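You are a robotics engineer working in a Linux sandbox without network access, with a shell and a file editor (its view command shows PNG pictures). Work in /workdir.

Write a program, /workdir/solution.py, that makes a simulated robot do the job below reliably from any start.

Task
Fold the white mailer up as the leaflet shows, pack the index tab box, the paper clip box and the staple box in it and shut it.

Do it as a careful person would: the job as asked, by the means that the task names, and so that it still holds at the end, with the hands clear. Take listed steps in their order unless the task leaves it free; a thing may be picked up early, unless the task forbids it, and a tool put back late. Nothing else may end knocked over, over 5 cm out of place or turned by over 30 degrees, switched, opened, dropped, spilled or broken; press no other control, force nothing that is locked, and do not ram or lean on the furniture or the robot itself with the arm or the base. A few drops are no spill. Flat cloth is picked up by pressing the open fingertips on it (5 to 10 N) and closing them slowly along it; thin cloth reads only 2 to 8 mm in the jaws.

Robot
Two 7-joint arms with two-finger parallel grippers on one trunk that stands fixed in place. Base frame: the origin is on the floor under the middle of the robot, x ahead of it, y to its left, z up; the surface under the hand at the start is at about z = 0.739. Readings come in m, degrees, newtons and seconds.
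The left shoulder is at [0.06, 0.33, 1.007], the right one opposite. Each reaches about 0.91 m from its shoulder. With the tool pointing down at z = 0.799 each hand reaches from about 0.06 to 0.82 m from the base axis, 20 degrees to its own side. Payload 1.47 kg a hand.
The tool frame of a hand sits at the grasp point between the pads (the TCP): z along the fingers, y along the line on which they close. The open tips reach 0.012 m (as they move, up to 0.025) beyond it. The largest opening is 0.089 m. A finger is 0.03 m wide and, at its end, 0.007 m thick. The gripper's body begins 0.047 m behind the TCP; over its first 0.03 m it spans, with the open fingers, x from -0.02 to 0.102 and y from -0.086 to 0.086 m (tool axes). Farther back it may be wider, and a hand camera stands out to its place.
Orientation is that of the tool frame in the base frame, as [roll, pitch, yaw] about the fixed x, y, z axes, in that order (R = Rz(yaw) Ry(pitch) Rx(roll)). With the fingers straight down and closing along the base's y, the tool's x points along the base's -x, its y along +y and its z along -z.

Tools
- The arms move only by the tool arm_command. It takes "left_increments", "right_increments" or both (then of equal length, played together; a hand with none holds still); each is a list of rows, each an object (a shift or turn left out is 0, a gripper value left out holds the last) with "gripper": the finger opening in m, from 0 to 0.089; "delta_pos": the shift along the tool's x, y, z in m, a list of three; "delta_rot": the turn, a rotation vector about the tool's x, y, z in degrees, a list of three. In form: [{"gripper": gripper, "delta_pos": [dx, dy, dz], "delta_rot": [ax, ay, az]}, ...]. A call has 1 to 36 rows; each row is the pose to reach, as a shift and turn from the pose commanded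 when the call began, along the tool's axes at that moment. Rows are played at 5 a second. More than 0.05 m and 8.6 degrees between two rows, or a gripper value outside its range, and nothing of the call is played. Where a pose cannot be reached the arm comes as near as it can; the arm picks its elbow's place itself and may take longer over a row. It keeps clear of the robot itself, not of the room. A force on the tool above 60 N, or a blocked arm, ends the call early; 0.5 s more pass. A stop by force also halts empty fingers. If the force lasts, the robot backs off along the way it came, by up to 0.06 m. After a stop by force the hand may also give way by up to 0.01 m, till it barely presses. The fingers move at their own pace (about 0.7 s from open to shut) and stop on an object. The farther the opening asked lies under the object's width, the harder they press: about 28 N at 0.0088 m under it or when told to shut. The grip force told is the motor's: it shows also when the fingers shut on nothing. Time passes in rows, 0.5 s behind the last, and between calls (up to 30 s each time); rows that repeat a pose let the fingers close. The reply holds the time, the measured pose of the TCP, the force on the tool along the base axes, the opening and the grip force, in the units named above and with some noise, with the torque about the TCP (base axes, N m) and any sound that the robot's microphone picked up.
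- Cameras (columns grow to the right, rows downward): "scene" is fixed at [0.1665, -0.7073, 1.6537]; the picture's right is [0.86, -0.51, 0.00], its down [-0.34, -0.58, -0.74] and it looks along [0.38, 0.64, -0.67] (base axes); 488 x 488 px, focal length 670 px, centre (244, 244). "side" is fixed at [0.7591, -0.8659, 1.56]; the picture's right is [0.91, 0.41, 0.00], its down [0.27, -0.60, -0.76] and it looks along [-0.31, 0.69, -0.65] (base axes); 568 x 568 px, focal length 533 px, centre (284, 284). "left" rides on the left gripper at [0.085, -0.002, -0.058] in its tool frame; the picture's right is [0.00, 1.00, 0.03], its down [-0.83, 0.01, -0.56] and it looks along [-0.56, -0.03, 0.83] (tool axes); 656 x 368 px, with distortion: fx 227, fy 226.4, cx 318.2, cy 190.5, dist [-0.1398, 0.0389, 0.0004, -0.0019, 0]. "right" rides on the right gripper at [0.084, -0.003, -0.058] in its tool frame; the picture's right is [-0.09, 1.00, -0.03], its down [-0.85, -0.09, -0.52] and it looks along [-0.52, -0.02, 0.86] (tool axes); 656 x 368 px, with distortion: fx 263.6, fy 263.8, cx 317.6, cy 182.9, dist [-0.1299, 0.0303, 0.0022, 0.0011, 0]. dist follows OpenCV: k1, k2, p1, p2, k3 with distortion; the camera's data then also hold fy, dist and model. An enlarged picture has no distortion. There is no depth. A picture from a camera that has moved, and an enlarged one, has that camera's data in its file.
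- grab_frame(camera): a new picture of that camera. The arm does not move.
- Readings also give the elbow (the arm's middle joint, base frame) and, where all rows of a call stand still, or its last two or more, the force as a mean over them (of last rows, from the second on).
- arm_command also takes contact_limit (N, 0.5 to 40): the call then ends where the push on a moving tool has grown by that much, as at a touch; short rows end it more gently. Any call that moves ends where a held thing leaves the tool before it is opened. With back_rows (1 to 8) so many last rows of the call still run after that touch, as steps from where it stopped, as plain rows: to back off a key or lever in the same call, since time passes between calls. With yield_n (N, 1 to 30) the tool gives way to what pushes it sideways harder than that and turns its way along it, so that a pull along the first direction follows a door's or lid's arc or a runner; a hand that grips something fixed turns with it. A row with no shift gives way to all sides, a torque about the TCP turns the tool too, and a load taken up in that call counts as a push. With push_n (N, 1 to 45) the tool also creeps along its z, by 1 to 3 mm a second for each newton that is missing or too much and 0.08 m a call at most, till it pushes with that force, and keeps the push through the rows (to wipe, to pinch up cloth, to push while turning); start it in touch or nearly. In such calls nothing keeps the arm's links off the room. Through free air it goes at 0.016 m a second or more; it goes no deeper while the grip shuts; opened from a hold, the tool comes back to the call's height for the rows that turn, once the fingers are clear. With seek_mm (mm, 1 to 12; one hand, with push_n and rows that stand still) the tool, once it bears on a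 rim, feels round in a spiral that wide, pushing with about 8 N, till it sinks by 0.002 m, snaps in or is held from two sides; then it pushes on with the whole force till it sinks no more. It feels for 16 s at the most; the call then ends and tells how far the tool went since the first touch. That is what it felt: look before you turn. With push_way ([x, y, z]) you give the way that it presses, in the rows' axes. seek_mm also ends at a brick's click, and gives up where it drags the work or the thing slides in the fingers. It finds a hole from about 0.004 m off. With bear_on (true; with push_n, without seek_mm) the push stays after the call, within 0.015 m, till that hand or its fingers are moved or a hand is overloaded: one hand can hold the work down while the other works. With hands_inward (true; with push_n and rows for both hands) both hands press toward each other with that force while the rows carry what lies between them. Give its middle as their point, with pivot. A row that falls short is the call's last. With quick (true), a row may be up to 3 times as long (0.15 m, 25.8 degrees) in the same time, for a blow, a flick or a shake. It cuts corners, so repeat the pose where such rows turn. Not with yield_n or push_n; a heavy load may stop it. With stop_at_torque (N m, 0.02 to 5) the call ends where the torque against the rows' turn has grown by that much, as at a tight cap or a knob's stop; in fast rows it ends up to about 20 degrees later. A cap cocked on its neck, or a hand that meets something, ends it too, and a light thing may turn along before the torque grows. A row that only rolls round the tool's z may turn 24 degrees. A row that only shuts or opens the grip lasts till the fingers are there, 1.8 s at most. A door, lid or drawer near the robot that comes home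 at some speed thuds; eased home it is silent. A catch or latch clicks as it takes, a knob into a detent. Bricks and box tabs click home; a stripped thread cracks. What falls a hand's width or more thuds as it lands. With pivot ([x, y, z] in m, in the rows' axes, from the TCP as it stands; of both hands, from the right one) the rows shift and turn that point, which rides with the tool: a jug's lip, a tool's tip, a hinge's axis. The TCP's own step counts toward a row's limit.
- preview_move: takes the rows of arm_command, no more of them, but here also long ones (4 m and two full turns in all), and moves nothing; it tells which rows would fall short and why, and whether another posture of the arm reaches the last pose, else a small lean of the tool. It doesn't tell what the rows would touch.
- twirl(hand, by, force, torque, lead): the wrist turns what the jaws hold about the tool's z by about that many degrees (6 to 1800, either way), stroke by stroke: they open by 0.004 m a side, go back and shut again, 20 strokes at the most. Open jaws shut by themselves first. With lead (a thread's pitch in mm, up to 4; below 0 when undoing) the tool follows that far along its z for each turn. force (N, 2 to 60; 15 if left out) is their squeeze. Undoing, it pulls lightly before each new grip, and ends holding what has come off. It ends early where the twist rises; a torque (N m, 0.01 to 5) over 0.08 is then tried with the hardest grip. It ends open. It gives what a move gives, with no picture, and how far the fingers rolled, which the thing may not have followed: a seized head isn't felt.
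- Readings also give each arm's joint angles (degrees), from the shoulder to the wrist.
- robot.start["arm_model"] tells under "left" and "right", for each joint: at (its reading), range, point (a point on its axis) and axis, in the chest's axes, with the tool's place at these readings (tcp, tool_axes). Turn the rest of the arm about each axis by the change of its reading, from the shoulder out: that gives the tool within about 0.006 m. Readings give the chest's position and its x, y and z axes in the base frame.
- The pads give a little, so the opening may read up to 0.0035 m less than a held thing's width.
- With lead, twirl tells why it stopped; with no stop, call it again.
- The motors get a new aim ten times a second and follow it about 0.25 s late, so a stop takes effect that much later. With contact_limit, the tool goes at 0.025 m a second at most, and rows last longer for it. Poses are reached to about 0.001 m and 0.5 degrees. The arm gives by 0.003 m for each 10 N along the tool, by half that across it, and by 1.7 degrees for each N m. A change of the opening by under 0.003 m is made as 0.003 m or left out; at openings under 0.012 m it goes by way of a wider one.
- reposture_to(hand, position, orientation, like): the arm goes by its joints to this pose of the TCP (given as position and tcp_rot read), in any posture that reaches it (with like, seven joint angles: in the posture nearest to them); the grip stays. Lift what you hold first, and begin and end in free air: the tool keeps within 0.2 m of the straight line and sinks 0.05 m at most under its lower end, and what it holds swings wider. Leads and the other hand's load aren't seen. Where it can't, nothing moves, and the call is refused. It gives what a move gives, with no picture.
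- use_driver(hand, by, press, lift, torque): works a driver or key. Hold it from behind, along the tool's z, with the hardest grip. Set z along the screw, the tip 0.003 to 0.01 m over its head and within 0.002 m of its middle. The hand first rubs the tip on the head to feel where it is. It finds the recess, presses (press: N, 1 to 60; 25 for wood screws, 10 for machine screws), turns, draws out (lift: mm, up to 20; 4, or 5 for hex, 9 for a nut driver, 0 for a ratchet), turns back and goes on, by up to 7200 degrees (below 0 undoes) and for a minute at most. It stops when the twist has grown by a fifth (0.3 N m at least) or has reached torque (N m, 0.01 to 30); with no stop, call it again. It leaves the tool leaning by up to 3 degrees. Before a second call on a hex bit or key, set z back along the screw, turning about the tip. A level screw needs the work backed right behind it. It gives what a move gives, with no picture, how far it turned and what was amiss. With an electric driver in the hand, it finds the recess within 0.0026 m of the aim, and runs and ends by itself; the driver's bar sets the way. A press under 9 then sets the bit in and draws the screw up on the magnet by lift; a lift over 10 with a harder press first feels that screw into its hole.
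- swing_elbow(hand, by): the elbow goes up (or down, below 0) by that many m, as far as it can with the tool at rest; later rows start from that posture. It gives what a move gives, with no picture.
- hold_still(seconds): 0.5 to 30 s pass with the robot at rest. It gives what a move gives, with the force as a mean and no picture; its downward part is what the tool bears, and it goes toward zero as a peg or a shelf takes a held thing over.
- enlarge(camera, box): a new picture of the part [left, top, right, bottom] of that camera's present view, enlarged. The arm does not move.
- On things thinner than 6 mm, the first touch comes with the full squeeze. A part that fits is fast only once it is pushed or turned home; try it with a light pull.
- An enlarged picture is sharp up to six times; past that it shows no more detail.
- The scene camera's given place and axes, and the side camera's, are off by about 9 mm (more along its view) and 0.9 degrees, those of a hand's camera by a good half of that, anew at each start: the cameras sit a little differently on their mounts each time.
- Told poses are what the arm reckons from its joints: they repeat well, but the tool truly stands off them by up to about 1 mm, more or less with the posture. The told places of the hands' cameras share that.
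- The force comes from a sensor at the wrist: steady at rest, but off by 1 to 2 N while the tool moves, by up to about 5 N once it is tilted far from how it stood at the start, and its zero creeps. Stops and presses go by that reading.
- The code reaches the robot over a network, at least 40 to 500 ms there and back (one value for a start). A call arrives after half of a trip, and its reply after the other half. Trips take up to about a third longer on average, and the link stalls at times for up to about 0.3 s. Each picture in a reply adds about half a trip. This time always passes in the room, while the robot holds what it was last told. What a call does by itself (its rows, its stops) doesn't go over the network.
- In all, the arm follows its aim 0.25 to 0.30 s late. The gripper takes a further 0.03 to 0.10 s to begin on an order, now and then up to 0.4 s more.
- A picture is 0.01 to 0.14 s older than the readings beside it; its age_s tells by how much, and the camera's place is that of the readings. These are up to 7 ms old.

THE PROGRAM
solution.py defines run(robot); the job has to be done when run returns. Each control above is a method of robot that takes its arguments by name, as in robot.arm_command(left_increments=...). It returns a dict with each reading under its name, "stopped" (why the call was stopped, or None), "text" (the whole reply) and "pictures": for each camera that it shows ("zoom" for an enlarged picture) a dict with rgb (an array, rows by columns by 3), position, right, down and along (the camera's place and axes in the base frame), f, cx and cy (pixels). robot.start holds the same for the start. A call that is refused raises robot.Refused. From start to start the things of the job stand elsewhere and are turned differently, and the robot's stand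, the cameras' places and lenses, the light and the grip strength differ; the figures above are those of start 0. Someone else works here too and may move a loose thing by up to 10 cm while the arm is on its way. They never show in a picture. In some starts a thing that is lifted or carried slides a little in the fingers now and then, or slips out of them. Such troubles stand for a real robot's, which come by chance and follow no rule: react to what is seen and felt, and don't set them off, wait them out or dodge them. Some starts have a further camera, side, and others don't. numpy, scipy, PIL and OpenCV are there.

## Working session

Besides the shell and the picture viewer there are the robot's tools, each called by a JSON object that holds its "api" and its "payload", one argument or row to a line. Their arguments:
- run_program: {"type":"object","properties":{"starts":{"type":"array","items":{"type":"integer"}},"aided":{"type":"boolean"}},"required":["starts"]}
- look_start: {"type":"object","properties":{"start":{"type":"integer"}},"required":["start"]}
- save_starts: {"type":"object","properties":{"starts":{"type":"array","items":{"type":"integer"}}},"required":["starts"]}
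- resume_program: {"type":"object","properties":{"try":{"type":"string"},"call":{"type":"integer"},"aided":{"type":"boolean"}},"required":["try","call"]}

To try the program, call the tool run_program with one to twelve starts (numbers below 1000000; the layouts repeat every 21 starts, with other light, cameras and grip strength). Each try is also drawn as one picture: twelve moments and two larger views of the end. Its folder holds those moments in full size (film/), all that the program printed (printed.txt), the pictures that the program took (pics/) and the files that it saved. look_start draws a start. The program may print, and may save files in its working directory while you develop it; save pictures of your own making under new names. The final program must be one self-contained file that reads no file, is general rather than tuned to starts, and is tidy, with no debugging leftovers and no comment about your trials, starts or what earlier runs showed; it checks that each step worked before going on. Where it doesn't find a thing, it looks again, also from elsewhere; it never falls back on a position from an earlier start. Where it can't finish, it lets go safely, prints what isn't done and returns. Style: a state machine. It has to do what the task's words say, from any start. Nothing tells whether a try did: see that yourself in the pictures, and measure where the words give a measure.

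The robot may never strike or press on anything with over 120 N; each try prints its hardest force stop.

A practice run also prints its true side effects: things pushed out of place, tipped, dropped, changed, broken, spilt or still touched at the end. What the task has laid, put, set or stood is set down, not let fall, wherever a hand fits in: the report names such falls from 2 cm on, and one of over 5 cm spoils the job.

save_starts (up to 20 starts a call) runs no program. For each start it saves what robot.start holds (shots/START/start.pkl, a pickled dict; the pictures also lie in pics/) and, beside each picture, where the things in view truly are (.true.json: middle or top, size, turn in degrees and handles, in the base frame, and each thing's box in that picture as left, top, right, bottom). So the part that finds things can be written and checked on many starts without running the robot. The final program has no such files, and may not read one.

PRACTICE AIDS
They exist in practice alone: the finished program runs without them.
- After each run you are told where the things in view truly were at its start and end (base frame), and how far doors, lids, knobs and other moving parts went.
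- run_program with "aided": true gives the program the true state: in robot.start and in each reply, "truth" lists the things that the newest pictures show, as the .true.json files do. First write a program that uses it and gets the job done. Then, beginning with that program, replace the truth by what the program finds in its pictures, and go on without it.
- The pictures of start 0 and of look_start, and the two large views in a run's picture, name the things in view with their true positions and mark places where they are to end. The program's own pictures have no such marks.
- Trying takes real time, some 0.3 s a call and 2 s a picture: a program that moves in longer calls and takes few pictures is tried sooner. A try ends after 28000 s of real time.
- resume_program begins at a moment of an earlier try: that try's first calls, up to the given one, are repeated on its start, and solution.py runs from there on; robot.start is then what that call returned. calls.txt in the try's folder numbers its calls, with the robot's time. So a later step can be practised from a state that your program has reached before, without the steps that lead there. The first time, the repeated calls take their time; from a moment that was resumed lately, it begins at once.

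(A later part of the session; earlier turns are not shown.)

```bash
cd /workdir; cat src/g_pack.py src/h_lid.py src/i_run.py; cat dev/wrap.py
```

```text
# ---------------------------------------------------------------- the small boxes

CARRY = 0.035                           # how far a box is lifted on its way over the desk
GRIP = -0.002                           # the opening less the width of a held box
PACK_LEAN = 6                           # keeps the wrist off the open lid
CAMERA_BLOCK = ((0.02, -0.025, -0.13), (0.125, 0.025, -0.04))


class Grasp(namedtuple('Grasp', 'side camera lean tilt offset')):
    """A way to take a box: the camera's bearing from its length, the wrist's lean towards the
    camera and its tilt across, and the fingers' offset towards the camera."""

    def width(self, box):
        return box.size[0 if self.camera % 180 else 1]

    def pose(self, box, spare=0, lift=0):
        turn = rot(UP, self.camera)
        R = turn @ rot(X, self.tilt) @ hand_axes(0, self.lean, 0)
        z = (0.002 if self.tilt else 0.0045) + FINGER[0] * abs(R[2, 0]) + (self.width(box) / 2 + 0.012) * abs(R[2, 1])
        pose = box.pose(turn @ X * self.offset + UP * (z + lift), R, self.width(box))
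        return pose._replace(g=min(pose.g + spare, WIDEST))


PACKING_GRASPS = [Grasp(side, camera, PACK_LEAN, 0, 0.012) for side, camera in product(SIDES, (0, 180))]
ALL_GRASPS = [Grasp(side, camera, lean, tilt, offset * np.sign(lean)) for side, camera, lean, tilt, offset in product(
    SIDES, (0, 90, 180, 270), (20, 10, 0, -10, -20, -30, -40, -50, -56), (0, -8, 8), (-0.008, 0.012))]


def best_grasp(scene, hands, box, grasps):
    """The easiest of these grasps that is within reach and clear of the other things, or None."""
    others = [scene.mailer] + [other for other in scene.boxes.values() if other.name != box.name]
    points = np.concatenate([thing.edges()[0] for thing in others])
    points = points[points[:, 2] > scene.mailer['z'] + 0.005]
    costs = {}
    for grasp in grasps:
        arm, pose = hands[grasp.side], grasp.pose(box, 0.022)
        if not arm.reaches(pose) or grasp.width(box) > 0.076:
            continue
        local = (points - pose.p) @ pose.R
        if not any(((local > low) & (local < high)).all(axis=1).any() for low, high in [*hand_blocks(pose.g), CAMERA_BLOCK]):
            stretch, roll = arm.strain(pose)
            room = scene.plan.read(scene.margin, pose.p + np.array([X * 0.11, Y * 0.08, Y * -0.08]) @ pose.R.T).min()
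            costs[grasp] = (abs(grasp.lean) / 30 + abs(grasp.tilt) / 4 + grasp.camera % 180 / 120 + roll / 150
                            + 5 * abs(stretch - 0.3) + 15 * abs(grasp.offset) + 30 * max(0, 0.04 - room))
    return min(costs, key=costs.get, default=None)


def work_zone(scene):
    """For each cell of the plan, its distance from the room that the mailer and the hands need."""
    mailer = scene.mailer
    if mailer['back'] > 45:
        return scene.plan.distance_to([mailer.to_base([(x, y, 0) for x, y in product((-0.2, 0.2), (-0.1, 0.3))])])
    way = way_to_work_place(scene)
    level_hand = way[-1].to_base([(x, y, 0) for x, y in product((-0.33, 0), (-0.05, 0.05))])
    return scene.plan.distance_to([level_hand] + [blank.outline() for blank in way])


def parking_place(scene, hands, box, grasp):
    """The box on the nearest free patch of desk from where it can be packed later."""
    plan, arm = scene.plan, hands[grasp.side]
    apart = plan.distance_to(other.outline() for other in scene.boxes.values() if other.name != box.name)
    radius = norm(box.size[:2]) / 2
    lack = (np.maximum(radius + 0.048 - work_zone(scene), 0) + np.maximum(radius + 0.055 - apart, 0)
            + np.maximum(radius + 0.03 - scene.margin, 0) * 2)[::2, ::2].ravel()
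    places = plan.points[::2, ::2].reshape(-1, 3)
    for place in places[np.argsort(norm(places - box.origin) + 30 * lack)]:
        turn = bearing(place - arm.shoulder) - bearing(box.origin - arm.shoulder)
        parked = box.altered(dict(zip('xyz', place), yaw=box['yaw'] + turn))
        out = min(norm((place - hands[side].shoulder)[:2]) for side in SIDES)
        if 0.3 < out < 0.65 and arm.reaches(grasp.pose(parked)):
            return parked
    raise Failure('there is no room to put the %s aside' % box.name)


def rest(side):
    return Pose(np.array([0.38, side * 0.42, 1.0]), hand_axes(0), 0)


def round_tray(scene, side, point, pose):
    """A pose at the tray's front corner, if the way to or from a point beside the tray calls for it."""
    x, y, _ = scene.mailer.to_own(point)
    if scene.mailer['back'] < 45 or y < -0.15:
        return []
    return [pose._replace(p=np.r_[scene.mailer.to_base([np.sign(x) * 0.27, -0.16, 0])[:2], pose.p[2]])]


def hover_over(scene, hands, name, grasps):
    """Bring a hand over a box, looking again till the box keeps its place. Returns the grasp."""
    grasp = None
    for _ in range(5):
        box = scene.boxes[name]
        last, grasp = grasp, grasp and best_grasp(scene, hands, box, [grasp]) or best_grasp(scene, hands, box, grasps)
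        if not grasp:
            return None
        if grasp != last:
            scene.rise()
            hands.fly({-grasp.side: [rest(-grasp.side)]})
            hands.unwind(grasp.side, hands[grasp.side].drawn_in(grasp.pose(box, 0.022, scene.headroom() - box['z'])))
        hands.fly({grasp.side: [grasp.pose(box, 0.022, 0.05)]})
        if scene.locate_box(name, hands.look(grasp.side)):
            found = scene.boxes[name]
            found.state['yaw'] = box['yaw'] + wrap(2 * (found['yaw'] - box['yaw'])) / 2
            if norm(found.to_base(X / 20) - box.to_base(X / 20)) < 0.008:
                return grasp
        else:
            scene.rise()
            grasp = None
            if not any(scene.locate_box(name, views) for views in scene.look_round()):
                break
    raise Failure('the %s was not found' % name)


def pick_up(scene, hands, name, grasp):
    """Take a box. The jaws close in small steps, for a firm grip would crush it."""
    arm, box = hands[grasp.side], scene.boxes[name]
    hands.fly({grasp.side: [grasp.pose(box, 0.022, 0.022)]})
    if hands.go(grasp.side, grasp.pose(box, 0.022), step=0.005, contact_limit=6):
        raise Failure('a finger met something on its way down')
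    if scene.locate_box(name, hands.look(grasp.side)) and norm(scene.boxes[name].origin - box.origin) > 0.008:
        raise Failure('the %s has been moved' % name)
    scene.boxes[name] = box
    for spare in np.arange(0.0015, -0.006, -0.001):
        touched = arm.squeeze > 0.6
        hands.go(grasp.side, *(grasp.pose(box, spare + more) for more in (0.006, 0, 0)))
        if touched:
            break
    if arm.squeeze < 1.5:
        raise Failure('the fingers missed the %s' % name)
    box.state['scale'] *= (arm.aim.g - GRIP) / grasp.width(box)
    hands.go(grasp.side, grasp.pose(box, GRIP, CARRY), step=0.015, carrying=True)


def set_down(hands, box, grasp):
    """Lower the box till it bears on what is under it, and open the fingers."""
    arm = hands[grasp.side]
    hands.go(grasp.side, grasp.pose(box, GRIP, 0.007), step=0.015, carrying=True)
    hands.go(grasp.side, grasp.pose(box, GRIP, -0.005), step=0.0015, carrying=True, contact_limit=3)
    hands.go(grasp.side, arm.shifted(0, grasp.width(box) + 0.01))


def park(scene, hands, name):
    grasp = hover_over(scene, hands, name, ALL_GRASPS)
    if not grasp:
        raise Failure('the %s is out of reach' % name)
    parked = parking_place(scene, hands, scene.boxes[name], grasp)
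    pick_up(scene, hands, name, grasp)
    hands.go(grasp.side, grasp.pose(parked, GRIP, CARRY), carrying=True)
    set_down(hands, parked, grasp)
    scene.boxes[name] = parked
    hands.fly({grasp.side: [grasp.pose(parked, 0.01, 0.06)]})
    if not scene.locate_box(name, hands.look(grasp.side)):
        raise Failure('the %s is not where it was put' % name)


def make_room(scene, hands):
    """Move the boxes that lie where the blank or the hands have to go, or too far off to be packed."""
    for _ in range(6):
        zone = work_zone(scene)
        in_the_way = [box for box in scene.boxes.values() if scene.plan.read(zone, box.outline()).min() < 0.025
                      or not best_grasp(scene, hands, box, PACKING_GRASPS)]
        if not in_the_way:
            return scene.rise()
        park(scene, hands, max(in_the_way, key=lambda box: bool(best_grasp(scene, hands, box, ALL_GRASPS))).name)
    raise Failure('a box stays in the way')


def pack(scene, hands, name):
    """Stack a box in the middle of the tray, with its length from front to back."""
    mailer = scene.mailer
    grasp = hover_over(scene, hands, name, PACKING_GRASPS)
    if not grasp:
        park(scene, hands, name)
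        grasp = hover_over(scene, hands, name, PACKING_GRASPS)
    if not grasp:
        raise Failure('the %s cannot be taken from above' % name)
    box, side = scene.boxes[name], grasp.side
    floor = BOARD + sum(other['height'] * other['scale'] for other in scene.packed)
    back = min(0.05 - box.size[0] / 2, 0.006)          # the tuck flap needs a gap at the front

    def at(y, z):
        return box.altered(dict(zip('xyz', mailer.to_base([0, y, z])), yaw=mailer['yaw'] - 90 - grasp.camera))

    pick_up(scene, hands, name, grasp)
    before_tray = grasp.pose(at(-0.13, CARRY), GRIP)
    hands.go(side, *round_tray(scene, side, box.origin, before_tray), before_tray,
             *(grasp.pose(at(y, 0.078), GRIP) for y in (-0.12, -0.03)), carrying=True)
    scene.locate()
    held = at(-0.03, 0.078)
    seen = held.altered({})
    fit(seen, scene.views[SIDES.index(side):][:1], dict(x=0.004, y=0.004), (16, 8, 3), behind=mailer)
    grasp = grasp._replace(offset=grasp.offset + mailer.to_own(seen.origin)[1] + 0.03)
    hands.go(side, grasp.pose(at(-0.001, 0.074), GRIP), step=0.01, carrying=True)
    if hands.go(side, grasp.pose(at(0, 0.055), GRIP), grasp.pose(at(back, floor + 0.007), GRIP),
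                step=0.005, carrying=True, contact_limit=8):
        raise Failure('the %s caught on the tray' % name)
    placed = at(back, floor)
    set_down(hands, placed, grasp)
    hands.fly({side: [grasp.pose(at(y, z), 0.01) for y, z in ((back, floor + 0.02), (-0.005, 0.075), (-0.02, 0.11))]})
    scene.locate()
    scene.boxes[name] = placed
    if not scene.locate_box(name, scene.views):
        raise Failure('the %s is not seen in the tray' % name)
    scene.packed.append(scene.boxes[name])
    hands.fly({side: [grasp.pose(at(-0.1, 0.16), 0.01)]})


# ---------------------------------------------------------------- the lid

def on_lid(lid, x, along, under=0):
    """A point by the lid, which leans forward by this angle."""
    return (0, 0.055, 0.067) + rot(X, lid) @ (x, -under, along)


def on_tuck(lid, tuck, x, along, over=0):
    return on_lid(lid, x, 0.1038 + along * cos(tuck) + over * sin(tuck), along * sin(tuck) - over * cos(tuck))


def wing_pose(mailer, side, lid, wing, g, up=0, out=0):
    point = on_lid(lid, 0.0825 + 0.036 * cos(wing) + out, 0.066 + up, 0.036 * sin(wing))
    return mailer.pose(point, rot(X, lid) @ hand_axes(-wing), g, side=side)


def saddle(mailer, lid, tuck, on=0.055, out=0.042, gap=0, x=0.01):
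    """Open jaws astride the tuck flap's crease: one fingertip on the lid, the other on the flap."""
    a, b = on_lid(lid, x, on, -BOARD / 2), on_tuck(lid, tuck, x, out, BOARD / 2)
    R = rot(X, bearing(((b - a)[2], (a - b)[1])) - 90) @ hand_axes(0)
    return mailer.pose((a + b) / 2 - R[:, 2] * gap, R, min(norm(b - a), WIDEST))


def fold_wings(scene, hands):
    """Pinch both wings, turn them in and lead them into the tray with the lid half shut."""
    mailer = scene.mailer

    def both(*keys):
        return {side: [wing_pose(mailer, side, *key) for key in keys] for side in SIDES}

    scene.turn_hands({side: mailer.pose([0.2, -0.08, 0], hand_axes(-90), side=side) for side in SIDES})
    scene.approach(lambda: {side: [scene.ready(side)] for side in SIDES})
    lid = mailer['lid'] + mailer['back'] - 90
    hands.fly({side: [mailer.pose([0.15, -0.03, 0.19], hand_axes(-60), 0.04, side=side),
                      wing_pose(mailer, side, lid, 0, 0.04, 0.045)] for side in SIDES})
    hands.play(both((lid, 0, 0.04, 0.02), (lid, 0, 0.04), (lid, 0, 0), (lid, 0, 0)))
    hands.play(both(*((lid, wing, 0) for wing in np.linspace(8, 97, 12))))
    hands.play(both(*((angle, 97, 0) for angle in np.linspace(lid, 43, 8))))
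    mailer.state.update({'lid': 42, ('wing', 1): 90, ('wing', -1): 90})


def tuck_in(scene, hands):
    """Fold the tuck flap and lead it in behind the front wall. One hand is on the lid throughout."""
    mailer, lid = scene.mailer, 42

    def off_wing(side):
        hands.go(side, *(wing_pose(mailer, side, lid, 92, *key)
                         for key in ((0,), (0.016,), (0.016, 0.035), (0.016, 0.04, 0.08))))

    def pinch(tuck, g, x=0.058):
        return mailer.pose(on_tuck(lid, tuck, x, 0.034), rot(X, lid + tuck) @ hand_axes(180, 90, 0), g, side=-1)

    def on_wall(gap, out=0):
        return fingertip(mailer, [0.0925 + out, -0.015, 0.068 + gap], UP, hand_axes(-90, 50, 0), -1)

    off_wing(-1)
    hands.fly({-1: [pinch(0, 0.05, 0.16), pinch(0, 0.05, 0.1)]})
    scene.locate()
    hands.go(-1, pinch(0, 0.05), pinch(0, 0), pinch(0, 0))
    off_wing(1)
    hands.fly({1: [mailer.pose([0.17, -0.02, 0.18], hand_axes(-45)), saddle(mailer, lid, 0, 0.055, 0.036, 0.04, 0.08),
                   saddle(mailer, lid, 0, 0.055, 0.036, 0.015)]})
    hands.go(1, saddle(mailer, lid, 0, 0.055, 0.036))
    angles = np.linspace(8, 80, 11)
    hands.play({1: [saddle(mailer, lid, tuck - 8, 0.055, 0.036) for tuck in angles], -1: [pinch(tuck, 0) for tuck in angles]})
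    hands.go(1, saddle(mailer, lid, 80))
    hands.go(-1, pinch(80, 0.014))
    hands.go(-1, pinch(80, 0.014, 0.1))
    hands.fly({-1: [on_wall(0.03, 0.03)._replace(g=0.014), on_wall(0.012, 0.004)]})
    mailer.state['tuck'] = 78
    scene.locate()
    hands.go(-1, on_wall(0.002))
    hands.go(-1, hands[-1].shifted(hands[-1].give(-UP * 20) - UP * 0.002), step=0.005)
    hands.go(1, *(saddle(mailer, *key) for key in ((44, 88), (46, 96), (48, 104), (50, 111))))
    mailer.state.update(lid=50, tuck=110)
    scene.locate()
    hands.go(1, *(saddle(mailer, *key) for key in (
        (54, 112, 0.057), (58, 112, 0.059, 0.04), (62, 111, 0.06, 0.037), (67, 107, 0.06, 0.032))))
    hands.go(1, saddle(mailer, 67, 95, 0.058, 0.032), saddle(mailer, 67, 95, 0.058, 0.032, 0.04))
    mailer.state.update(lid=62, tuck=100)
    scene.locate()


def press_lid(scene, hands):
    mailer = scene.mailer

    def finger(lid, gap, x=0):
        return fingertip(mailer, on_lid(lid, x, 0.085, -BOARD / 2 - gap), rot(X, lid) @ Y, hand_axes(0))

    hands.fly({1: [finger(60, gap) for gap in (0.03, 0.025, 0.02)]})
    hands.go(1, *(finger(lid, -0.002) for lid in range(60, 91, 5)))
    hands.go(1, finger(90, -0.009), step=0.002)
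    hands.go(1, finger(90, 0), finger(90, 0.05, 0.05))
    hands.lift_off(-1)
    hands.fly({side: [scene.ready(side)] for side in SIDES})
    mailer.state.update(tuck=90)
    scene.check({'lid': (90, 87, 100)})


# ---------------------------------------------------------------- the state machine

ATTEMPTS = 4
State = namedtuple('State', 'action then after_failure', defaults=[None])
STATES = {
    'find the things': State(lambda scene, hands: scene.survey(), 'make room'),
    'make room': State(make_room, 'place the blank'),
    'place the blank': State(place_blank, 'calibrate', 'find the things'),
    'calibrate': State(calibrate, 'lift the front wall', 'find the things'),
    'lift the front wall': State(lift_front, 'lift the back wall', 'place the blank'),
    'lift the back wall': State(lift_back, 'fold the back wall'),
    'fold the back wall': State(fold_back, 'fold the front wall', 'lift the back wall'),
    'fold the front wall': State(fold_front, 'fold the first ears'),
    'fold the first ears': State(partial(fold_ears, side=-1), 'fold the other ears'),
    'fold the other ears': State(partial(fold_ears, side=1), 'lock the first side'),
    'lock the first side': State(fold_first_side, 'lock the other side'),
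    'lock the other side': State(fold_second_side, 'place the tray'),
    'place the tray': State(place_tray, 'pack the index tab box'),
    'pack the index tab box': State(partial(pack, name='index tab box'), 'pack the paper clip box'),
    'pack the paper clip box': State(partial(pack, name='paper clip box'), 'pack the staple box'),
    'pack the staple box': State(partial(pack, name='staple box'), 'fold the wings'),
    'fold the wings': State(fold_wings, 'tuck the flap in'),
    'tuck the flap in': State(tuck_in, 'press the lid home', 'fold the wings'),
    'press the lid home': State(press_lid, None),
}


def run(robot):
    hands = Hands(robot)
    scene = Scene(hands)
    state, failures, upset = 'find the things', Counter(), False
    while state:
        try:
            if upset and state != 'find the things':
                scene.find_again()
            STATES[state].action(scene, hands)
            state, upset = STATES[state].then, False
        except (Failure, robot.Refused) as trouble:
            print('Could not %s: %s.' % (state, trouble))
            hands.let_go()
            failures[state] += 1
            if failures[state] == ATTEMPTS:
                print('Not done: %s.' % ', '.join(list(STATES)[list(STATES).index(state):]))
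                return
            state, upset = STATES[state].after_failure or state, True
    print('The mailer is folded, packed and shut.')


# ================= DEV WRAPPER (never in the final program)
import pickle, traceback, time, glob, sys
class D: T={}; was={}; n=0; f=None; seen=[]; t=0; looks=[]; state=''; scene=None; CHEAT=False; FINE=(); RESUME=None; UNTIL=None; ONCE=False
def log(*a): print(*a,file=D.f,flush=True)
def fmt(v,k=1): return ' '.join('%.*f'%(k,x) for x in v)
TN={'front wall':'front','back wall':'back','lid':'lid','tuck flap':'tuck'}
for _s,_k in((1,'right '),(-1,'left ')): TN.update({_k+a:(b,_s) for a,b in(('front ear','front ear'),('back ear','back ear'),('outer wall','outer'),('wall top','rim'),('inner wall','inner'),('lid wing','wing'))})
def short(k): return k if isinstance(k,str) else ''.join(w[0] for w in k[0].split())+'+-'[k[1]<0]
def true_state():
    t=D.T.get('white mailer')
    if not t: return {}
    return dict(x=t['centre'][0],y=t['centre'][1],yaw=t['yaw'],**{}) | {TN[k]:v['now'] for k,v in D.T.items() if k in TN}
class Spy:
    def __init__(s,r): s.r=r; s.start=r.start; s.Refused=r.Refused; s.note(r.start)
    def note(s,r):
        D.t=r.get('time',D.t); D.seen=[]
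        for t in r.get('truth',[]): k=t['name'].replace('white mailer ',''); D.T[k]=t; D.seen.append(k)
    def __getattr__(s,name):
        def call(**kw):
            try: r=getattr(s.r,name)(**kw)
            except s.Refused as e: log('  REFUSED',name,str(e)[:150]); raise
            D.n+=1; s.note(r)
            if name=='grab_frame': return r
            fr=[f for f in traceback.extract_stack() if f.name not in('call','command','play','go','fly','take')][-1]
            msg='#%d t=%.0f %s'%(D.n,D.t,fr.name); m=D.scene and D.scene.mailer
            for h in('left','right'):
                if h+'_increments' in kw or kw.get('hand')==h:
                    R=Rotation.from_euler('xyz',r[h+'_tcp_rot'],degrees=True).as_matrix(); tip=np.array(r[h+'_position'])+(D.scene.hands[1 if h=='left' else -1].errors[6:] if D.scene else 0)+R[:,2]*tip_length(r[h+'_opening']); F=np.array(r[h+'_ft_force'])
                    msg+=' %s(%s) F(%s)'%(h[0].upper(),fmt((m.to_own(tip) if m else tip)*1000),fmt(F@m.axes if m else F,0))+(' o%.1f'%(r[h+'_opening']*1000)+('/%.0f'%r[h+'_grasp_force'] if r[h+'_grasp_force']>.5 else '') if r[h+'_opening']>.0004 else '')
            ex=' '.join(l for l in r['text'].split('\n') if not l.startswith(('left_','right_','chest','time','left joints','right joints','stops so far')))
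            for u,v in(('the force on the tool changed by as much as was asked','TOUCH'),("; the commanded pose now lies on the row's line, as far along as the tool got",''),('hand out of reach, approached as far as the arm can','SHORT'),(' (1 is at the shoulder)',''),('; the commanded pose is now the measured one','')): ex=ex.replace(u,v)
            ch=[]
            for k,v in true_state().items():
                if abs(v-D.was.get(k,0))>(.0015 if k in('x','y') else 1.5): D.was[k]=v; ch.append('%s=%.0f'%(short(k),v*1000 if k in('x','y') else v))
            for k in BOX_SIZES:
                if k in D.T and norm(np.subtract(D.T[k]['centre'],D.was.get(k,0)))>.0015: D.was[k]=D.T[k]['centre']; ch.append('%s(%s y%d t%d)'%(k[:3],fmt(np.array(D.was[k])*1000,0),D.T[k]['yaw'],D.T[k]['tilt']))
            if fr.name in D.FINE: ch=['%s=%.1f'%(short(TN[k]),D.T[k]['now']) for k in D.seen if k in TN and short(TN[k])[0] not in 'wlt']
            log(msg,ex[:160],'|',*ch)
            return r
        return call
def _wrap():
    look,locate,check,locate_box=Hands.look,Scene.locate,Scene.check,Scene.locate_box
    def look2(s,*sides):
        V=look(s,*sides); m=D.scene.mailer
        D.looks.append(dict(n=D.n,state=D.state,views=[(v.picture,v.errors.copy(),[tuple(h) for h in v.hands]) for v in V],prior=m and dict(m.state),true=true_state(),T=dict(D.T),boxes={k:dict(b.state) for k,b in D.scene.boxes.items()}))
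        return V
    def diff(s):
        t=true_state(); m=s.mailer
        if not t: return fmt([m['x']*1000,m['y']*1000,m['yaw']])+' '+' '.join('%s=%.0f'%(short(k),m[k]) for k in PANELS if abs(m[k]-D.was.get(k,0))>3 and not D.was.update({k:m[k]}))
        return 'err(%s) '%fmt([(m['x']-t['x'])*1000,(m['y']-t['y'])*1000,wrap(m['yaw']-t['yaw'])])+' '.join('%s=%.0f/%.0f'%(short(k),m[k],t[k]) for k in PANELS if k in t and abs(m[k]-t[k])>4)
    def cheat(s):
        t=true_state(); m=s.mailer
        if D.CHEAT: m.state.update({k:v for k,v in t.items() if abs(wrap(m[k]-v))>(.003 if k in('x','y') else 2 if k=='yaw' else 8)})
    def locate2(s,*a,**k):
        try: r=locate(s,*a,**k)
        except Failure:
            log('  LOOK%d FAILED'%(len(D.looks)-1))
            if not D.CHEAT: raise
            r=0
        log('  look%d %.2f'%(len(D.looks)-1,agreement(s.mailer,s.views)),diff(s)); cheat(s); return r
    def check2(s,folds,*a,**k):
        try: check(s,folds,*a,**k)
        except Failure as e:
            log('  CHECK FAILED',e)
            if not D.CHEAT: raise
        log('  check',*['%s=%.0f'%(short(k),s.mailer[k]) for k in folds],diff(s)); cheat(s)
        if D.CHEAT and any(not v[1]-5<=s.mailer[k]<=v[2]+5 for k,v in folds.items()): raise Failure('truly out of range')
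    def box2(s,name,views):
        r=locate_box(s,name,views); b=s.boxes[name]; t=D.T.get(name)
        log('  box%d'%(len(D.looks)-1),name[:5],r,'%.2f'%sureness(b,views,s.mailer),fmt(b.origin*1000,0),t and 'err(%s) %.1f size %s'%(fmt((b.origin-t['centre'])[:2]*1000),wrap(2*(b['yaw']-t['yaw']))/2,fmt((b.size-t['size'])*1000))); return r
    Hands.look,Scene.locate,Scene.check,Scene.locate_box=look2,locate2,check2,box2
    def spy(name,action):
        def act(scene,hands):
            D.scene=scene; D.state=name
            if D.RESUME:
                if name!=D.RESUME[1]: return
                S=pickle.load(open('/workdir/runs/%s/state_%s.pkl'%(D.RESUME[0],name),'rb')); D.RESUME=None; D.n=S['n']
                scene.mailer=Mailer(0,0,0,0).altered(S['mailer']); scene.mailer.locked=S.get('locked',{'base'}); scene.boxes={k:SmallBox(k,0,0,0,0).altered(v) for k,v in S['boxes'].items()}; scene.packed=[scene.boxes[k] for k in S['packed']]
                scene.plan=Plan(scene.mailer['z'],0.005); scene.margin=S['margin']
                for side,(mount,aim,on) in S['arms'].items(): hands[side].errors[:len(mount)]=mount; hands[side].aim=Pose(*aim); hands[side].bearing_on=on
            log('==',name,'call',D.n,'t=%.0f'%D.t,*([fmt(a.errors*np.repeat([1e3,1,1e3],3))+' |' for a in hands.arms.values()] if name in('calibrate','lift the front wall') else []))
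            if scene.mailer and not glob.glob('state_%s.pkl'%name): pickle.dump(dict(n=D.n,mailer=scene.mailer.state,locked=scene.mailer.locked,boxes={k:b.state for k,b in scene.boxes.items()},packed=[b.name for b in scene.packed],margin=scene.margin,arms={s:(hands[s].errors,tuple(hands[s].aim),hands[s].bearing_on) for s in SIDES}),open('state_%s.pkl'%name,'wb'))
            if name==D.UNTIL: raise KeyboardInterrupt
            try: return action(scene,hands)
            except Failure as e:
                log('!! FAILURE',name,':',e)
                if D.ONCE: raise KeyboardInterrupt
                raise
        return act
    for k,v in STATES.items(): STATES[k]=v._replace(action=spy(k,v.action))
_run=run
def run(robot):
    D.f=open('log.txt','w'); _wrap(); t0=time.time()
    try: _run(Spy(robot)); log('== END')
    except KeyboardInterrupt: pass
    except Failure: pass
    except Exception: log('!! CRASH',traceback.format_exc()[-900:])
    finally:
        log('== time %.0f real %.0f cpu %.0f'%(D.t,time.time()-t0,time.process_time()))
        for L in D.looks: L['views']=[({**p,'rgb':cv2.imencode('.png',p['rgb'])[1]},m,h) for p,m,h in L['views']]
        pickle.dump(D.looks,open('looks.pkl','wb'))
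```

```bash
cd /workdir; cat src/d_vision.py; cat dev/brief.sh dev/show.sh dev/sec.sh dev/ed.py dev/vt.py
```

```text
# ---------------------------------------------------------------- seeing

class View:
    """A picture from a hand's camera, with the poses of both hands at that moment."""

    def __init__(self, picture, errors, hands):
        self.picture, self.errors, self.hands = picture, errors, hands
        rgb = picture['rgb'].astype(np.float32) + 6
        red, green, blue = cv2.split(np.log(cv2.GaussianBlur(rgb, (0, 0), 1.2)))
        self.colour = np.dstack([red - green, blue - green, green])
        self.desk, self.tints = None, {}
        level = cv2.GaussianBlur(rgb.mean(axis=2), (0, 0), 12) + 15
        self.tone = np.dstack([cv2.GaussianBlur(rgb[..., ::2], (0, 0), 0.6) / level[..., None],
                               1.5 * (red - green)])

    def camera(self):
        R = np.column_stack([self.picture[axis] for axis in ('right', 'down', 'along')])
        return self.picture['position'] + R @ self.errors[:3] + self.errors[6:], R @ from_rotvec(self.errors[3:6])

    def project(self, points):
        eye, R = self.camera()
        local = (points - eye) @ R
        x, y = np.moveaxis(local[..., :2] / np.maximum(local[..., 2:], 1e-3), -1, 0)
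        k1, k2, p1, p2, k3 = self.picture.get('dist', np.zeros(5))
        r2 = np.minimum(x * x + y * y, 6)
        k = 1 + r2 * (k1 + r2 * (k2 + r2 * k3))
        x, y = x * k + 2 * p1 * x * y + p2 * (r2 + 2 * x * x), y * k + 2 * p2 * x * y + p1 * (r2 + 2 * y * y)
        return np.stack([self.picture['cx'] + self.picture['f'] * x,
                         self.picture['cy'] + self.picture.get('fy', self.picture['f']) * y], axis=-1) - 0.5

    def shows(self, points):
        """Which points lie in the picture and behind no hand."""
        pixels, eye = self.project(points), self.camera()[0]
        shown = ((pixels > 3) & (pixels < np.array(self.tone.shape[1::-1]) - 4)).all(axis=-1)
        for p, R, g in self.hands:
            start, ray = (eye - p) @ R, (points[shown] - eye) @ R + 1e-12
            clear = np.ones(len(ray), bool)
            for low, high in hand_blocks(g):
                a, b = (low - start) / ray, (high - start) / ray
                clear &= np.maximum(np.minimum(a, b).max(axis=1), 0) > np.minimum(np.maximum(a, b).min(axis=1), 1)
            shown[shown] = clear
        return shown

    @staticmethod
    def sample(image, pixels):
        return cv2.remap(image, pixels.astype(np.float32), None, cv2.INTER_LINEAR, borderMode=cv2.BORDER_REPLICATE)

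    def slope(self, pixels, across):
        return self.sample(self.tone, pixels + 0.9 * across) - self.sample(self.tone, pixels - 0.9 * across)

    def against_desk(self, mailer):
        """The picture's colour less that of the desk round the mailer."""
        if self.desk is None:
            x, y = np.mgrid[0.3:0.85:0.015, -0.36:0.45:0.015].reshape(2, -1)
            points = np.c_[x, y, np.full_like(x, mailer['z'])]
            points = points[self.shows(points) & ~mailer.hides(points, self.camera()[0])]
            colours = self.sample(self.colour, self.project(points)[None]) if len(points) > 30 else self.colour
            self.desk = np.median(colours, axis=(0, 1))
        return self.colour - self.desk

    def tint(self, name, mailer):
        """How much each pixel has of a small box's colour."""
        if name not in self.tints:
            self.tints[name] = self.against_desk(mailer)[..., :2] @ np.float32(BOX_HUES[name])
        return self.tints[name]


class Tracing:
    """A thing's visible edges, laid over a view."""

    def __init__(self, thing, view, behind=None, **options):
        eye = view.camera()[0]
        seen, ways, near, far = thing.sight(eye, **options)
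        seen[seen] = view.shows(near[seen])
        if behind:
            seen[seen] = ~behind.hides(near[seen], eye)
        apart = norm(view.project(near[seen] + ways[seen] * SPACING) - view.project(near[seen]))
        seen[seen] = np.diff(np.cumsum(apart) // 4, prepend=0) > 0
        self.view, self.seen, self.count = view, seen, seen.sum()
        self.points = near[seen]
        self.pixels = view.project(self.points)
        self.across = unit((view.project(self.points + ways[seen] * 1e-4) - self.pixels)[:, ::-1] * (1, -1))
        width = np.sum((view.project(far[seen]) - self.pixels) * self.across, axis=1)
        self.across[width < 0] *= -1
        self.width = abs(width)[:, None]

    def strength(self, pixels):
        """How strongly each edge point shows at its row of pixels. A cut face is a dark band."""
        across = self.across[:, None]
        near = self.view.slope(pixels, across)
        far = self.view.slope(pixels + across * self.width[..., None], across)
        band = np.maximum(-near[..., 1], 0) + np.maximum(far[..., 1], 0)
        return np.where(self.width > 1, band, norm(near))

    def profile(self, reach):
        offsets = np.arange(-reach, reach + 0.01, 0.25)
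        return offsets, self.strength(self.pixels[:, None] + offsets[:, None] * self.across[:, None])


class Silhouette(Tracing):
    """A small box's outline: its colour has to end there."""

    def __init__(self, box, view, behind):
        super().__init__(box, view, behind)
        self.tint = view.tint(box.name, behind)

    def strength(self, pixels):
        across = self.across[:, None]
        inside, outside, *beyond = (self.view.sample(self.tint, pixels + by * across) for by in (-1.2, 1.2, 4, 7, 11))
        edge = 0.4 * norm(self.view.slope(pixels, across)) + np.maximum(inside - outside, 0)
        return edge * np.clip(1.5 - np.max(beyond, axis=0) / 0.14, 0, 1)


def trace(thing, views, **options):
    kind = Silhouette if isinstance(thing, SmallBox) else Tracing
    return [tracing for tracing in (kind(thing, view, **options) for view in views) if tracing.count]


def belief(strength):
    return strength ** 2 / (strength ** 2 + 0.09 ** 2)


def support(thing, views, reach=1, **options):
    """For each visible edge point, from 0 to 1, how clearly the pictures show it there."""
    return np.concatenate([[]] + [belief(tracing.profile(reach)[1].max(axis=1))
                                  for tracing in trace(thing, views, **options)])


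def agreement(thing, views, **options):
    """The share of the visible edges that the pictures confirm; low if few are visible."""
    beliefs = support(thing, views, **options)
    return beliefs.sum() / max(len(beliefs), 20)


def fit(thing, views, doubts, reaches=(6, 3, 1.5), errors=(), **options):
    """Draw a thing's edges onto those in the pictures. doubts: how far off each figure may be."""
    unknowns = [(thing.state, key, doubt) for key, doubt in doubts.items()]
    unknowns += [(each, i, doubt) for each in errors for i, doubt in enumerate([0.005] * 3 + [0.6] * 3 + [0.0012] * 2)]
    moved = np.zeros(len(unknowns))
    for reach in reaches:
        tracings = trace(thing, views, **options)
        if not tracings:
            return

        def positions():
            points = thing.edges()[0]
            return np.concatenate([np.sum(t.view.project(points[t.seen]) * t.across, axis=1) for t in tracings])

        misses, weights = [], []
        for tracing in tracings:
            offsets, strength = tracing.profile(reach)
            best = np.argmax(strength * (1 - 0.3 * (offsets / max(reach, 4)) ** 2), axis=1)
            misses += list(offsets[best])
            weights += list(belief(strength.max(axis=1)) * (abs(offsets[best]) < reach))
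        here, columns = positions(), []
        for holder, key, doubt in unknowns:
            holder[key] += doubt / 1000
            columns.append((positions() - here) * 1000)
            holder[key] -= doubt / 1000
        J, step = np.transpose(columns), np.zeros(len(unknowns))
        for scale in np.linspace(reach, max(reach / 4, 0.5), 8):
            weighted = J.T * (np.array(weights) / (1 + ((misses - J @ step) / scale) ** 2) / (4 * scale) ** 2)
            step = np.linalg.solve(weighted @ J + np.eye(len(step)), weighted @ misses - moved)
        moved += step
        for (holder, key, doubt), by in zip(unknowns, step):
            holder[key] += doubt * by


def search(thing, views, shift, turn, step, **options):
    """The thing, moved to the likeliest of the places on a grid about it."""
    shifts = np.array([(x, y, 0) for x, y in product(np.arange(-shift, shift + 1e-6, step), repeat=2)])
    radius = np.median(norm(thing.outline() - thing.origin[:2]))
    turns = np.linspace(-turn, turn, 2 * int(np.radians(turn) * radius / step) + 3)
    scores = np.zeros((len(turns), len(shifts)))
    for tracing in trace(thing, views, **options):
        for score, angle in zip(scores, turns):
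            points = thing.origin + (tracing.points - thing.origin) @ rot(UP, angle).T
            score += belief(tracing.strength(tracing.view.project(points[:, None] + shifts))).sum(axis=0)
    i, j = np.unravel_index(scores.argmax(), scores.shape)
    return thing.altered(dict(x=thing['x'] + shifts[j, 0], y=thing['y'] + shifts[j, 1], yaw=thing['yaw'] + turns[i]))


class Plan:
    """A level grid over the desk on which pictures are laid out."""

    def __init__(self, z, step):
        self.step = step
        x, y = np.meshgrid(np.arange(0.1, 1.1, step), np.arange(-0.8, 0.8, step))
        self.points = np.dstack([x, y, np.full_like(x, z)])

    def place(self, cell):
        return self.points[0, 0] + np.r_[cell, 0] * self.step

    def cells(self, points):
        return np.round((points[..., :2] - self.points[0, 0, :2]) / self.step).astype(int)

    def read(self, layer, points):
        column, row = np.clip(self.cells(points), 0, np.array(layer.shape[::-1]) - 1).T
        return layer[row, column]

    def distance_to(self, outlines):
        """For each cell, how far it is from the nearest hull of these sets of points."""
        free = np.ones(self.points.shape[:2], np.uint8)
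        for outline in outlines:
            cv2.fillConvexPoly(free, cv2.convexHull(self.cells(outline)), 0)
        return cv2.distanceTransform(free, cv2.DIST_L2, 5) * self.step

    def lay_out(self, view, image):
        return view.sample(image, view.project(self.points)), view.shows(self.points)


def find_blank(views, z):
    """The flat blank, at the place and turn where its outline best parts bright from dark."""
    plan, slopes = Plan(z, 0.006), 0
    for view in views:
        red, shown = plan.lay_out(view, np.log(cv2.blur(view.picture['rgb'][..., 0] + np.float32(20), (3, 3))))
        slope = np.gradient(cv2.GaussianBlur(red, (0, 0), 1.2))[::-1]
        slopes = slopes + shown * np.array(slope) / (np.hypot(*slope) + 0.04)
    points, ways = (np.concatenate([panel.cut[i] for panel in PANELS.values()]) for i in (0, 1))
    found = []
    for yaw in range(0, 360, 3):
        column, row = np.round(points @ rot(UP, yaw).T / plan.step).astype(int).T[:2] + 50
        score = 0
        for slope, inwards in zip(slopes, rot(UP, yaw + 90) @ ways.T):
            kernel = np.zeros((101, 101), np.float32)
            np.add.at(kernel, (row, column), inwards)
            score = score + cv2.filter2D(slope, -1, kernel, borderType=cv2.BORDER_CONSTANT)
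        _, best, _, cell = cv2.minMaxLoc(score)
        found.append((best, *plan.place(cell), yaw))
    return Mailer(*max(found)[1:])


def scan_fold(mailer, views, name, span):
    """A panel's fold angle, from its own edges and those of the panels that hang on it."""
    panels = [name]
    for other, panel in PANELS.items():
        panels += [other] * (panel.parent in panels)

    def score(angle):
        beliefs = support(mailer.altered({name: angle}), views, 2, only=panels)
        return np.sum(beliefs - 0.5) - 0.1 * abs(angle - mailer[name])

    return max((angle for angle in mailer[name] + np.arange(-span, span + 1, 2) if -30 < angle < 130), key=score)


def find_mailer(known, views, unsure):
    """The mailer as these views show it, sought ever farther from its last place."""
    folded = [name for name, panel in PANELS.items()
              if name not in known.locked and (name in unsure or abs(known[name]) > 3 or known[panel.parent] > 3)]
    guesses = []
    for grid in (0, 0, 1), (0.021, 8, 0.003), (0.11, 24, 0.005):
        found = search(known, views, *grid)
        fit(found, views, dict(x=0.003, y=0.003, yaw=2), (6, 3))
        for name in folded:
            if name in unsure or agreement(found, views, only=[name]) < 0.7:
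                found.state[name] = scan_fold(found, views, name, 100 if name in unsure else 20)
        fit(found, views, {'x': 0.003, 'y': 0.003, 'yaw': 2, **dict.fromkeys(folded, 3)})
        guesses.append((agreement(found, views), -grid[0], found))
        if guesses[-1][0] > 0.7:
            break
    return max(guesses)[2]


def sureness(box, views, mailer):
    """From 0 to 1: the pictures show the box's outline, and its colour within."""
    tracings = [tracing for tracing in trace(box, views, behind=mailer) if tracing.count > 15]
    colours = [np.percentile(t.view.sample(t.tint, (t.pixels - 3 * t.across)[None]), 75) for t in tracings]
    return agreement(box, views, behind=mailer) * min(1, max(colours, default=0) / 0.15) * (abs(box['scale'] - 1) < 0.15)


def find_box(known, views, mailer):
    """The likeliest place of a small box."""
    plan, spots = Plan(known['z'] + 0.012, 0.005), []
    for view in views:
        laid = np.multiply(*plan.lay_out(view, np.clip(view.tint(known.name, mailer), 0, 0.3)))
        blobs = cv2.GaussianBlur(laid, (0, 0), 2.5) - 1.3 * cv2.GaussianBlur(laid, (0, 0), 9)
        for _ in range(2):
            _, peak, _, cell = cv2.minMaxLoc(blobs)
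            cv2.circle(blobs, cell, 12, 0, -1)
            spots.append((peak, plan.place(cell), view))
    guesses = [known.altered({})]
    for peak, (x, y, _), view in sorted(spots, key=lambda spot: -spot[0])[:4]:
        tried = [search(known.altered(dict(x=x, y=y, yaw=yaw, scale=scale)), [view], 0.021, 12, 0.003, behind=mailer)
                 for yaw, scale in product(range(0, 180, 30), (0.95, 1.04))]
        guesses += sorted(tried, key=lambda box: agreement(box, [view], behind=mailer))[-2:]
    for box in guesses:
        fit(box, views, dict(x=0.005, y=0.005, yaw=6, scale=0.05), behind=mailer)
    return max(guesses, key=lambda box: sureness(box, views, mailer))


def desk_margin(plan, views, mailer, boxes):
    """For each cell, how far it is from the desk's rim and from all that is no part of the job."""
    votes = 0
    for view in views:
        colour, shown = plan.lay_out(view, view.against_desk(mailer))
        even = cv2.morphologyEx(colour[..., 2], cv2.MORPH_GRADIENT, np.ones((3, 3))) < 0.3
        bare = even & (norm(colour[..., :2] * (1.5, 1)) < 0.17) & (abs(colour[..., 2] - 0.15) < 0.8)
        votes = votes + shown * np.where(bare, 1, -1)
    desk = (votes > 0) | (plan.distance_to(thing.outline() for thing in [mailer, *boxes]) < 0.015)
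    labels = cv2.connectedComponents(cv2.morphologyEx(desk.astype(np.uint8), cv2.MORPH_OPEN, np.ones((5, 5))))[1]
    desk = binary_fill_holes(labels == plan.read(labels, mailer.origin))
    return cv2.distanceTransform(desk.astype(np.uint8), cv2.DIST_L2, 5) * plan.step
#!/bin/bash
# dev/brief.sh RUNNUMBER : one-glance result of each start
for d in /workdir/runs/$1_start*; do echo "--- $(basename $d): $(grep '^== ' $d/log.txt | tail -2 | tr '\n' ' ' | cut -c1-110)"; grep -E '^!!|REFUSED|SHORT|crack|thud|Error' $d/log.txt | cut -c1-${2:-150} | head -${3:-8}; done
#!/bin/bash
# show.sh RUN[_startN] pattern [width] [tail]
cd /workdir; for d in $(ls -d runs/$1 runs/$1_* 2>/dev/null); do echo "--- $d"; grep -E "$2" $d/log.txt | sed -E 's/ +/ /g' | tail -n ${4:-200} | cut -c1-${3:-170}; done
#!/bin/bash
# sec.sh RUN[_startN] state-pattern [width]: the log of the matching states
cd /workdir; for d in $(ls -d runs/$1 runs/$1_* 2>/dev/null); do echo "--- $d"; awk -v p="$2" '/^== /{on=($0~p)} on' $d/log.txt | sed -E 's/ +/ /g; s/ t=[0-9]+//; s/ \|$//' | cut -c1-${3:-190}; done
import glob
def sub(old,new,count=1):
    hit=[f for f in glob.glob('/workdir/src/*.py')+['/workdir/dev/wrap.py'] if old in open(f).read()]
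    assert len(hit)==1,(hit,old)
    s=open(hit[0]).read(); assert count==0 or s.count(old)==count,(s.count(old),old)
    open(hit[0],'w').write(s.replace(old,new))
def between(a,b,new):
    """Replace from the start of a up to the start of b (None: end of file)."""
    hit=[f for f in glob.glob('/workdir/src/*.py') if a in open(f).read()]
    assert len(hit)==1,(hit,a)
    s=open(hit[0]).read(); assert s.count(a)==1,a; i=s.index(a); j=s.index(b,i+1) if b else len(s)
    open(hit[0],'w').write(s[:i]+new+s[j:])
import pickle,time,sys
sys.path.insert(0,'/workdir/dev')
from sol import *
from data import truth,start,STARTS
np.set_printoptions(precision=2,suppress=True,linewidth=170)
def survey(s):
    M={1:np.zeros(9),-1:np.zeros(9)}
    return M,[View(p,M[side],[Pose(*h) for h in H]) for side,(p,H) in pickle.load(open(f'/workdir/runs/058_start{s}/views.pkl','rb'))]
def draw(view,things,k=1,**o):
    a=view.picture['rgb']; im=cv2.resize((255*np.clip(a/np.percentile(a,99.5),0,1)**0.8).astype(np.uint8),None,fx=k,fy=k,interpolation=cv2.INTER_CUBIC)
    for th in things:
        for t in trace(th,[view],**o):
            b=belief(t.profile(1)[1].max(1))
            for (u,v),w in zip((t.pixels+.5)*k-.5,b): cv2.circle(im,(int(u*8),int(v*8)),9,(0,255,0) if w>.5 else (255,0,0),-1,cv2.LINE_AA,3)
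    return im
def sheet(ims,cols=2,f='/tmp/m.png'):
    ims=list(ims); cols=min(cols,len(ims))
    while len(ims)%cols: ims.append(ims[0]*0)
    cv2.imwrite(f,np.vstack([np.hstack(ims[i:i+cols]) for i in range(0,len(ims),cols)])[:,:,::-1])
_L={}
def looks(run):
    if run not in _L: _L[run]=pickle.load(open(f'/workdir/runs/{run}/looks.pkl','rb'))
    return _L[run]
def get(run,i):
    L=looks(run)[i]; V=[View({**p,'rgb':cv2.imdecode(p['rgb'],1)},np.r_[m,0,0,0][:9],[Pose(*h) for h in H]) for p,m,H in L['views']]
    m=Mailer(0,0,0,0).altered(L['prior'] or {})
    return V,m,m.altered(L['true']),L
```

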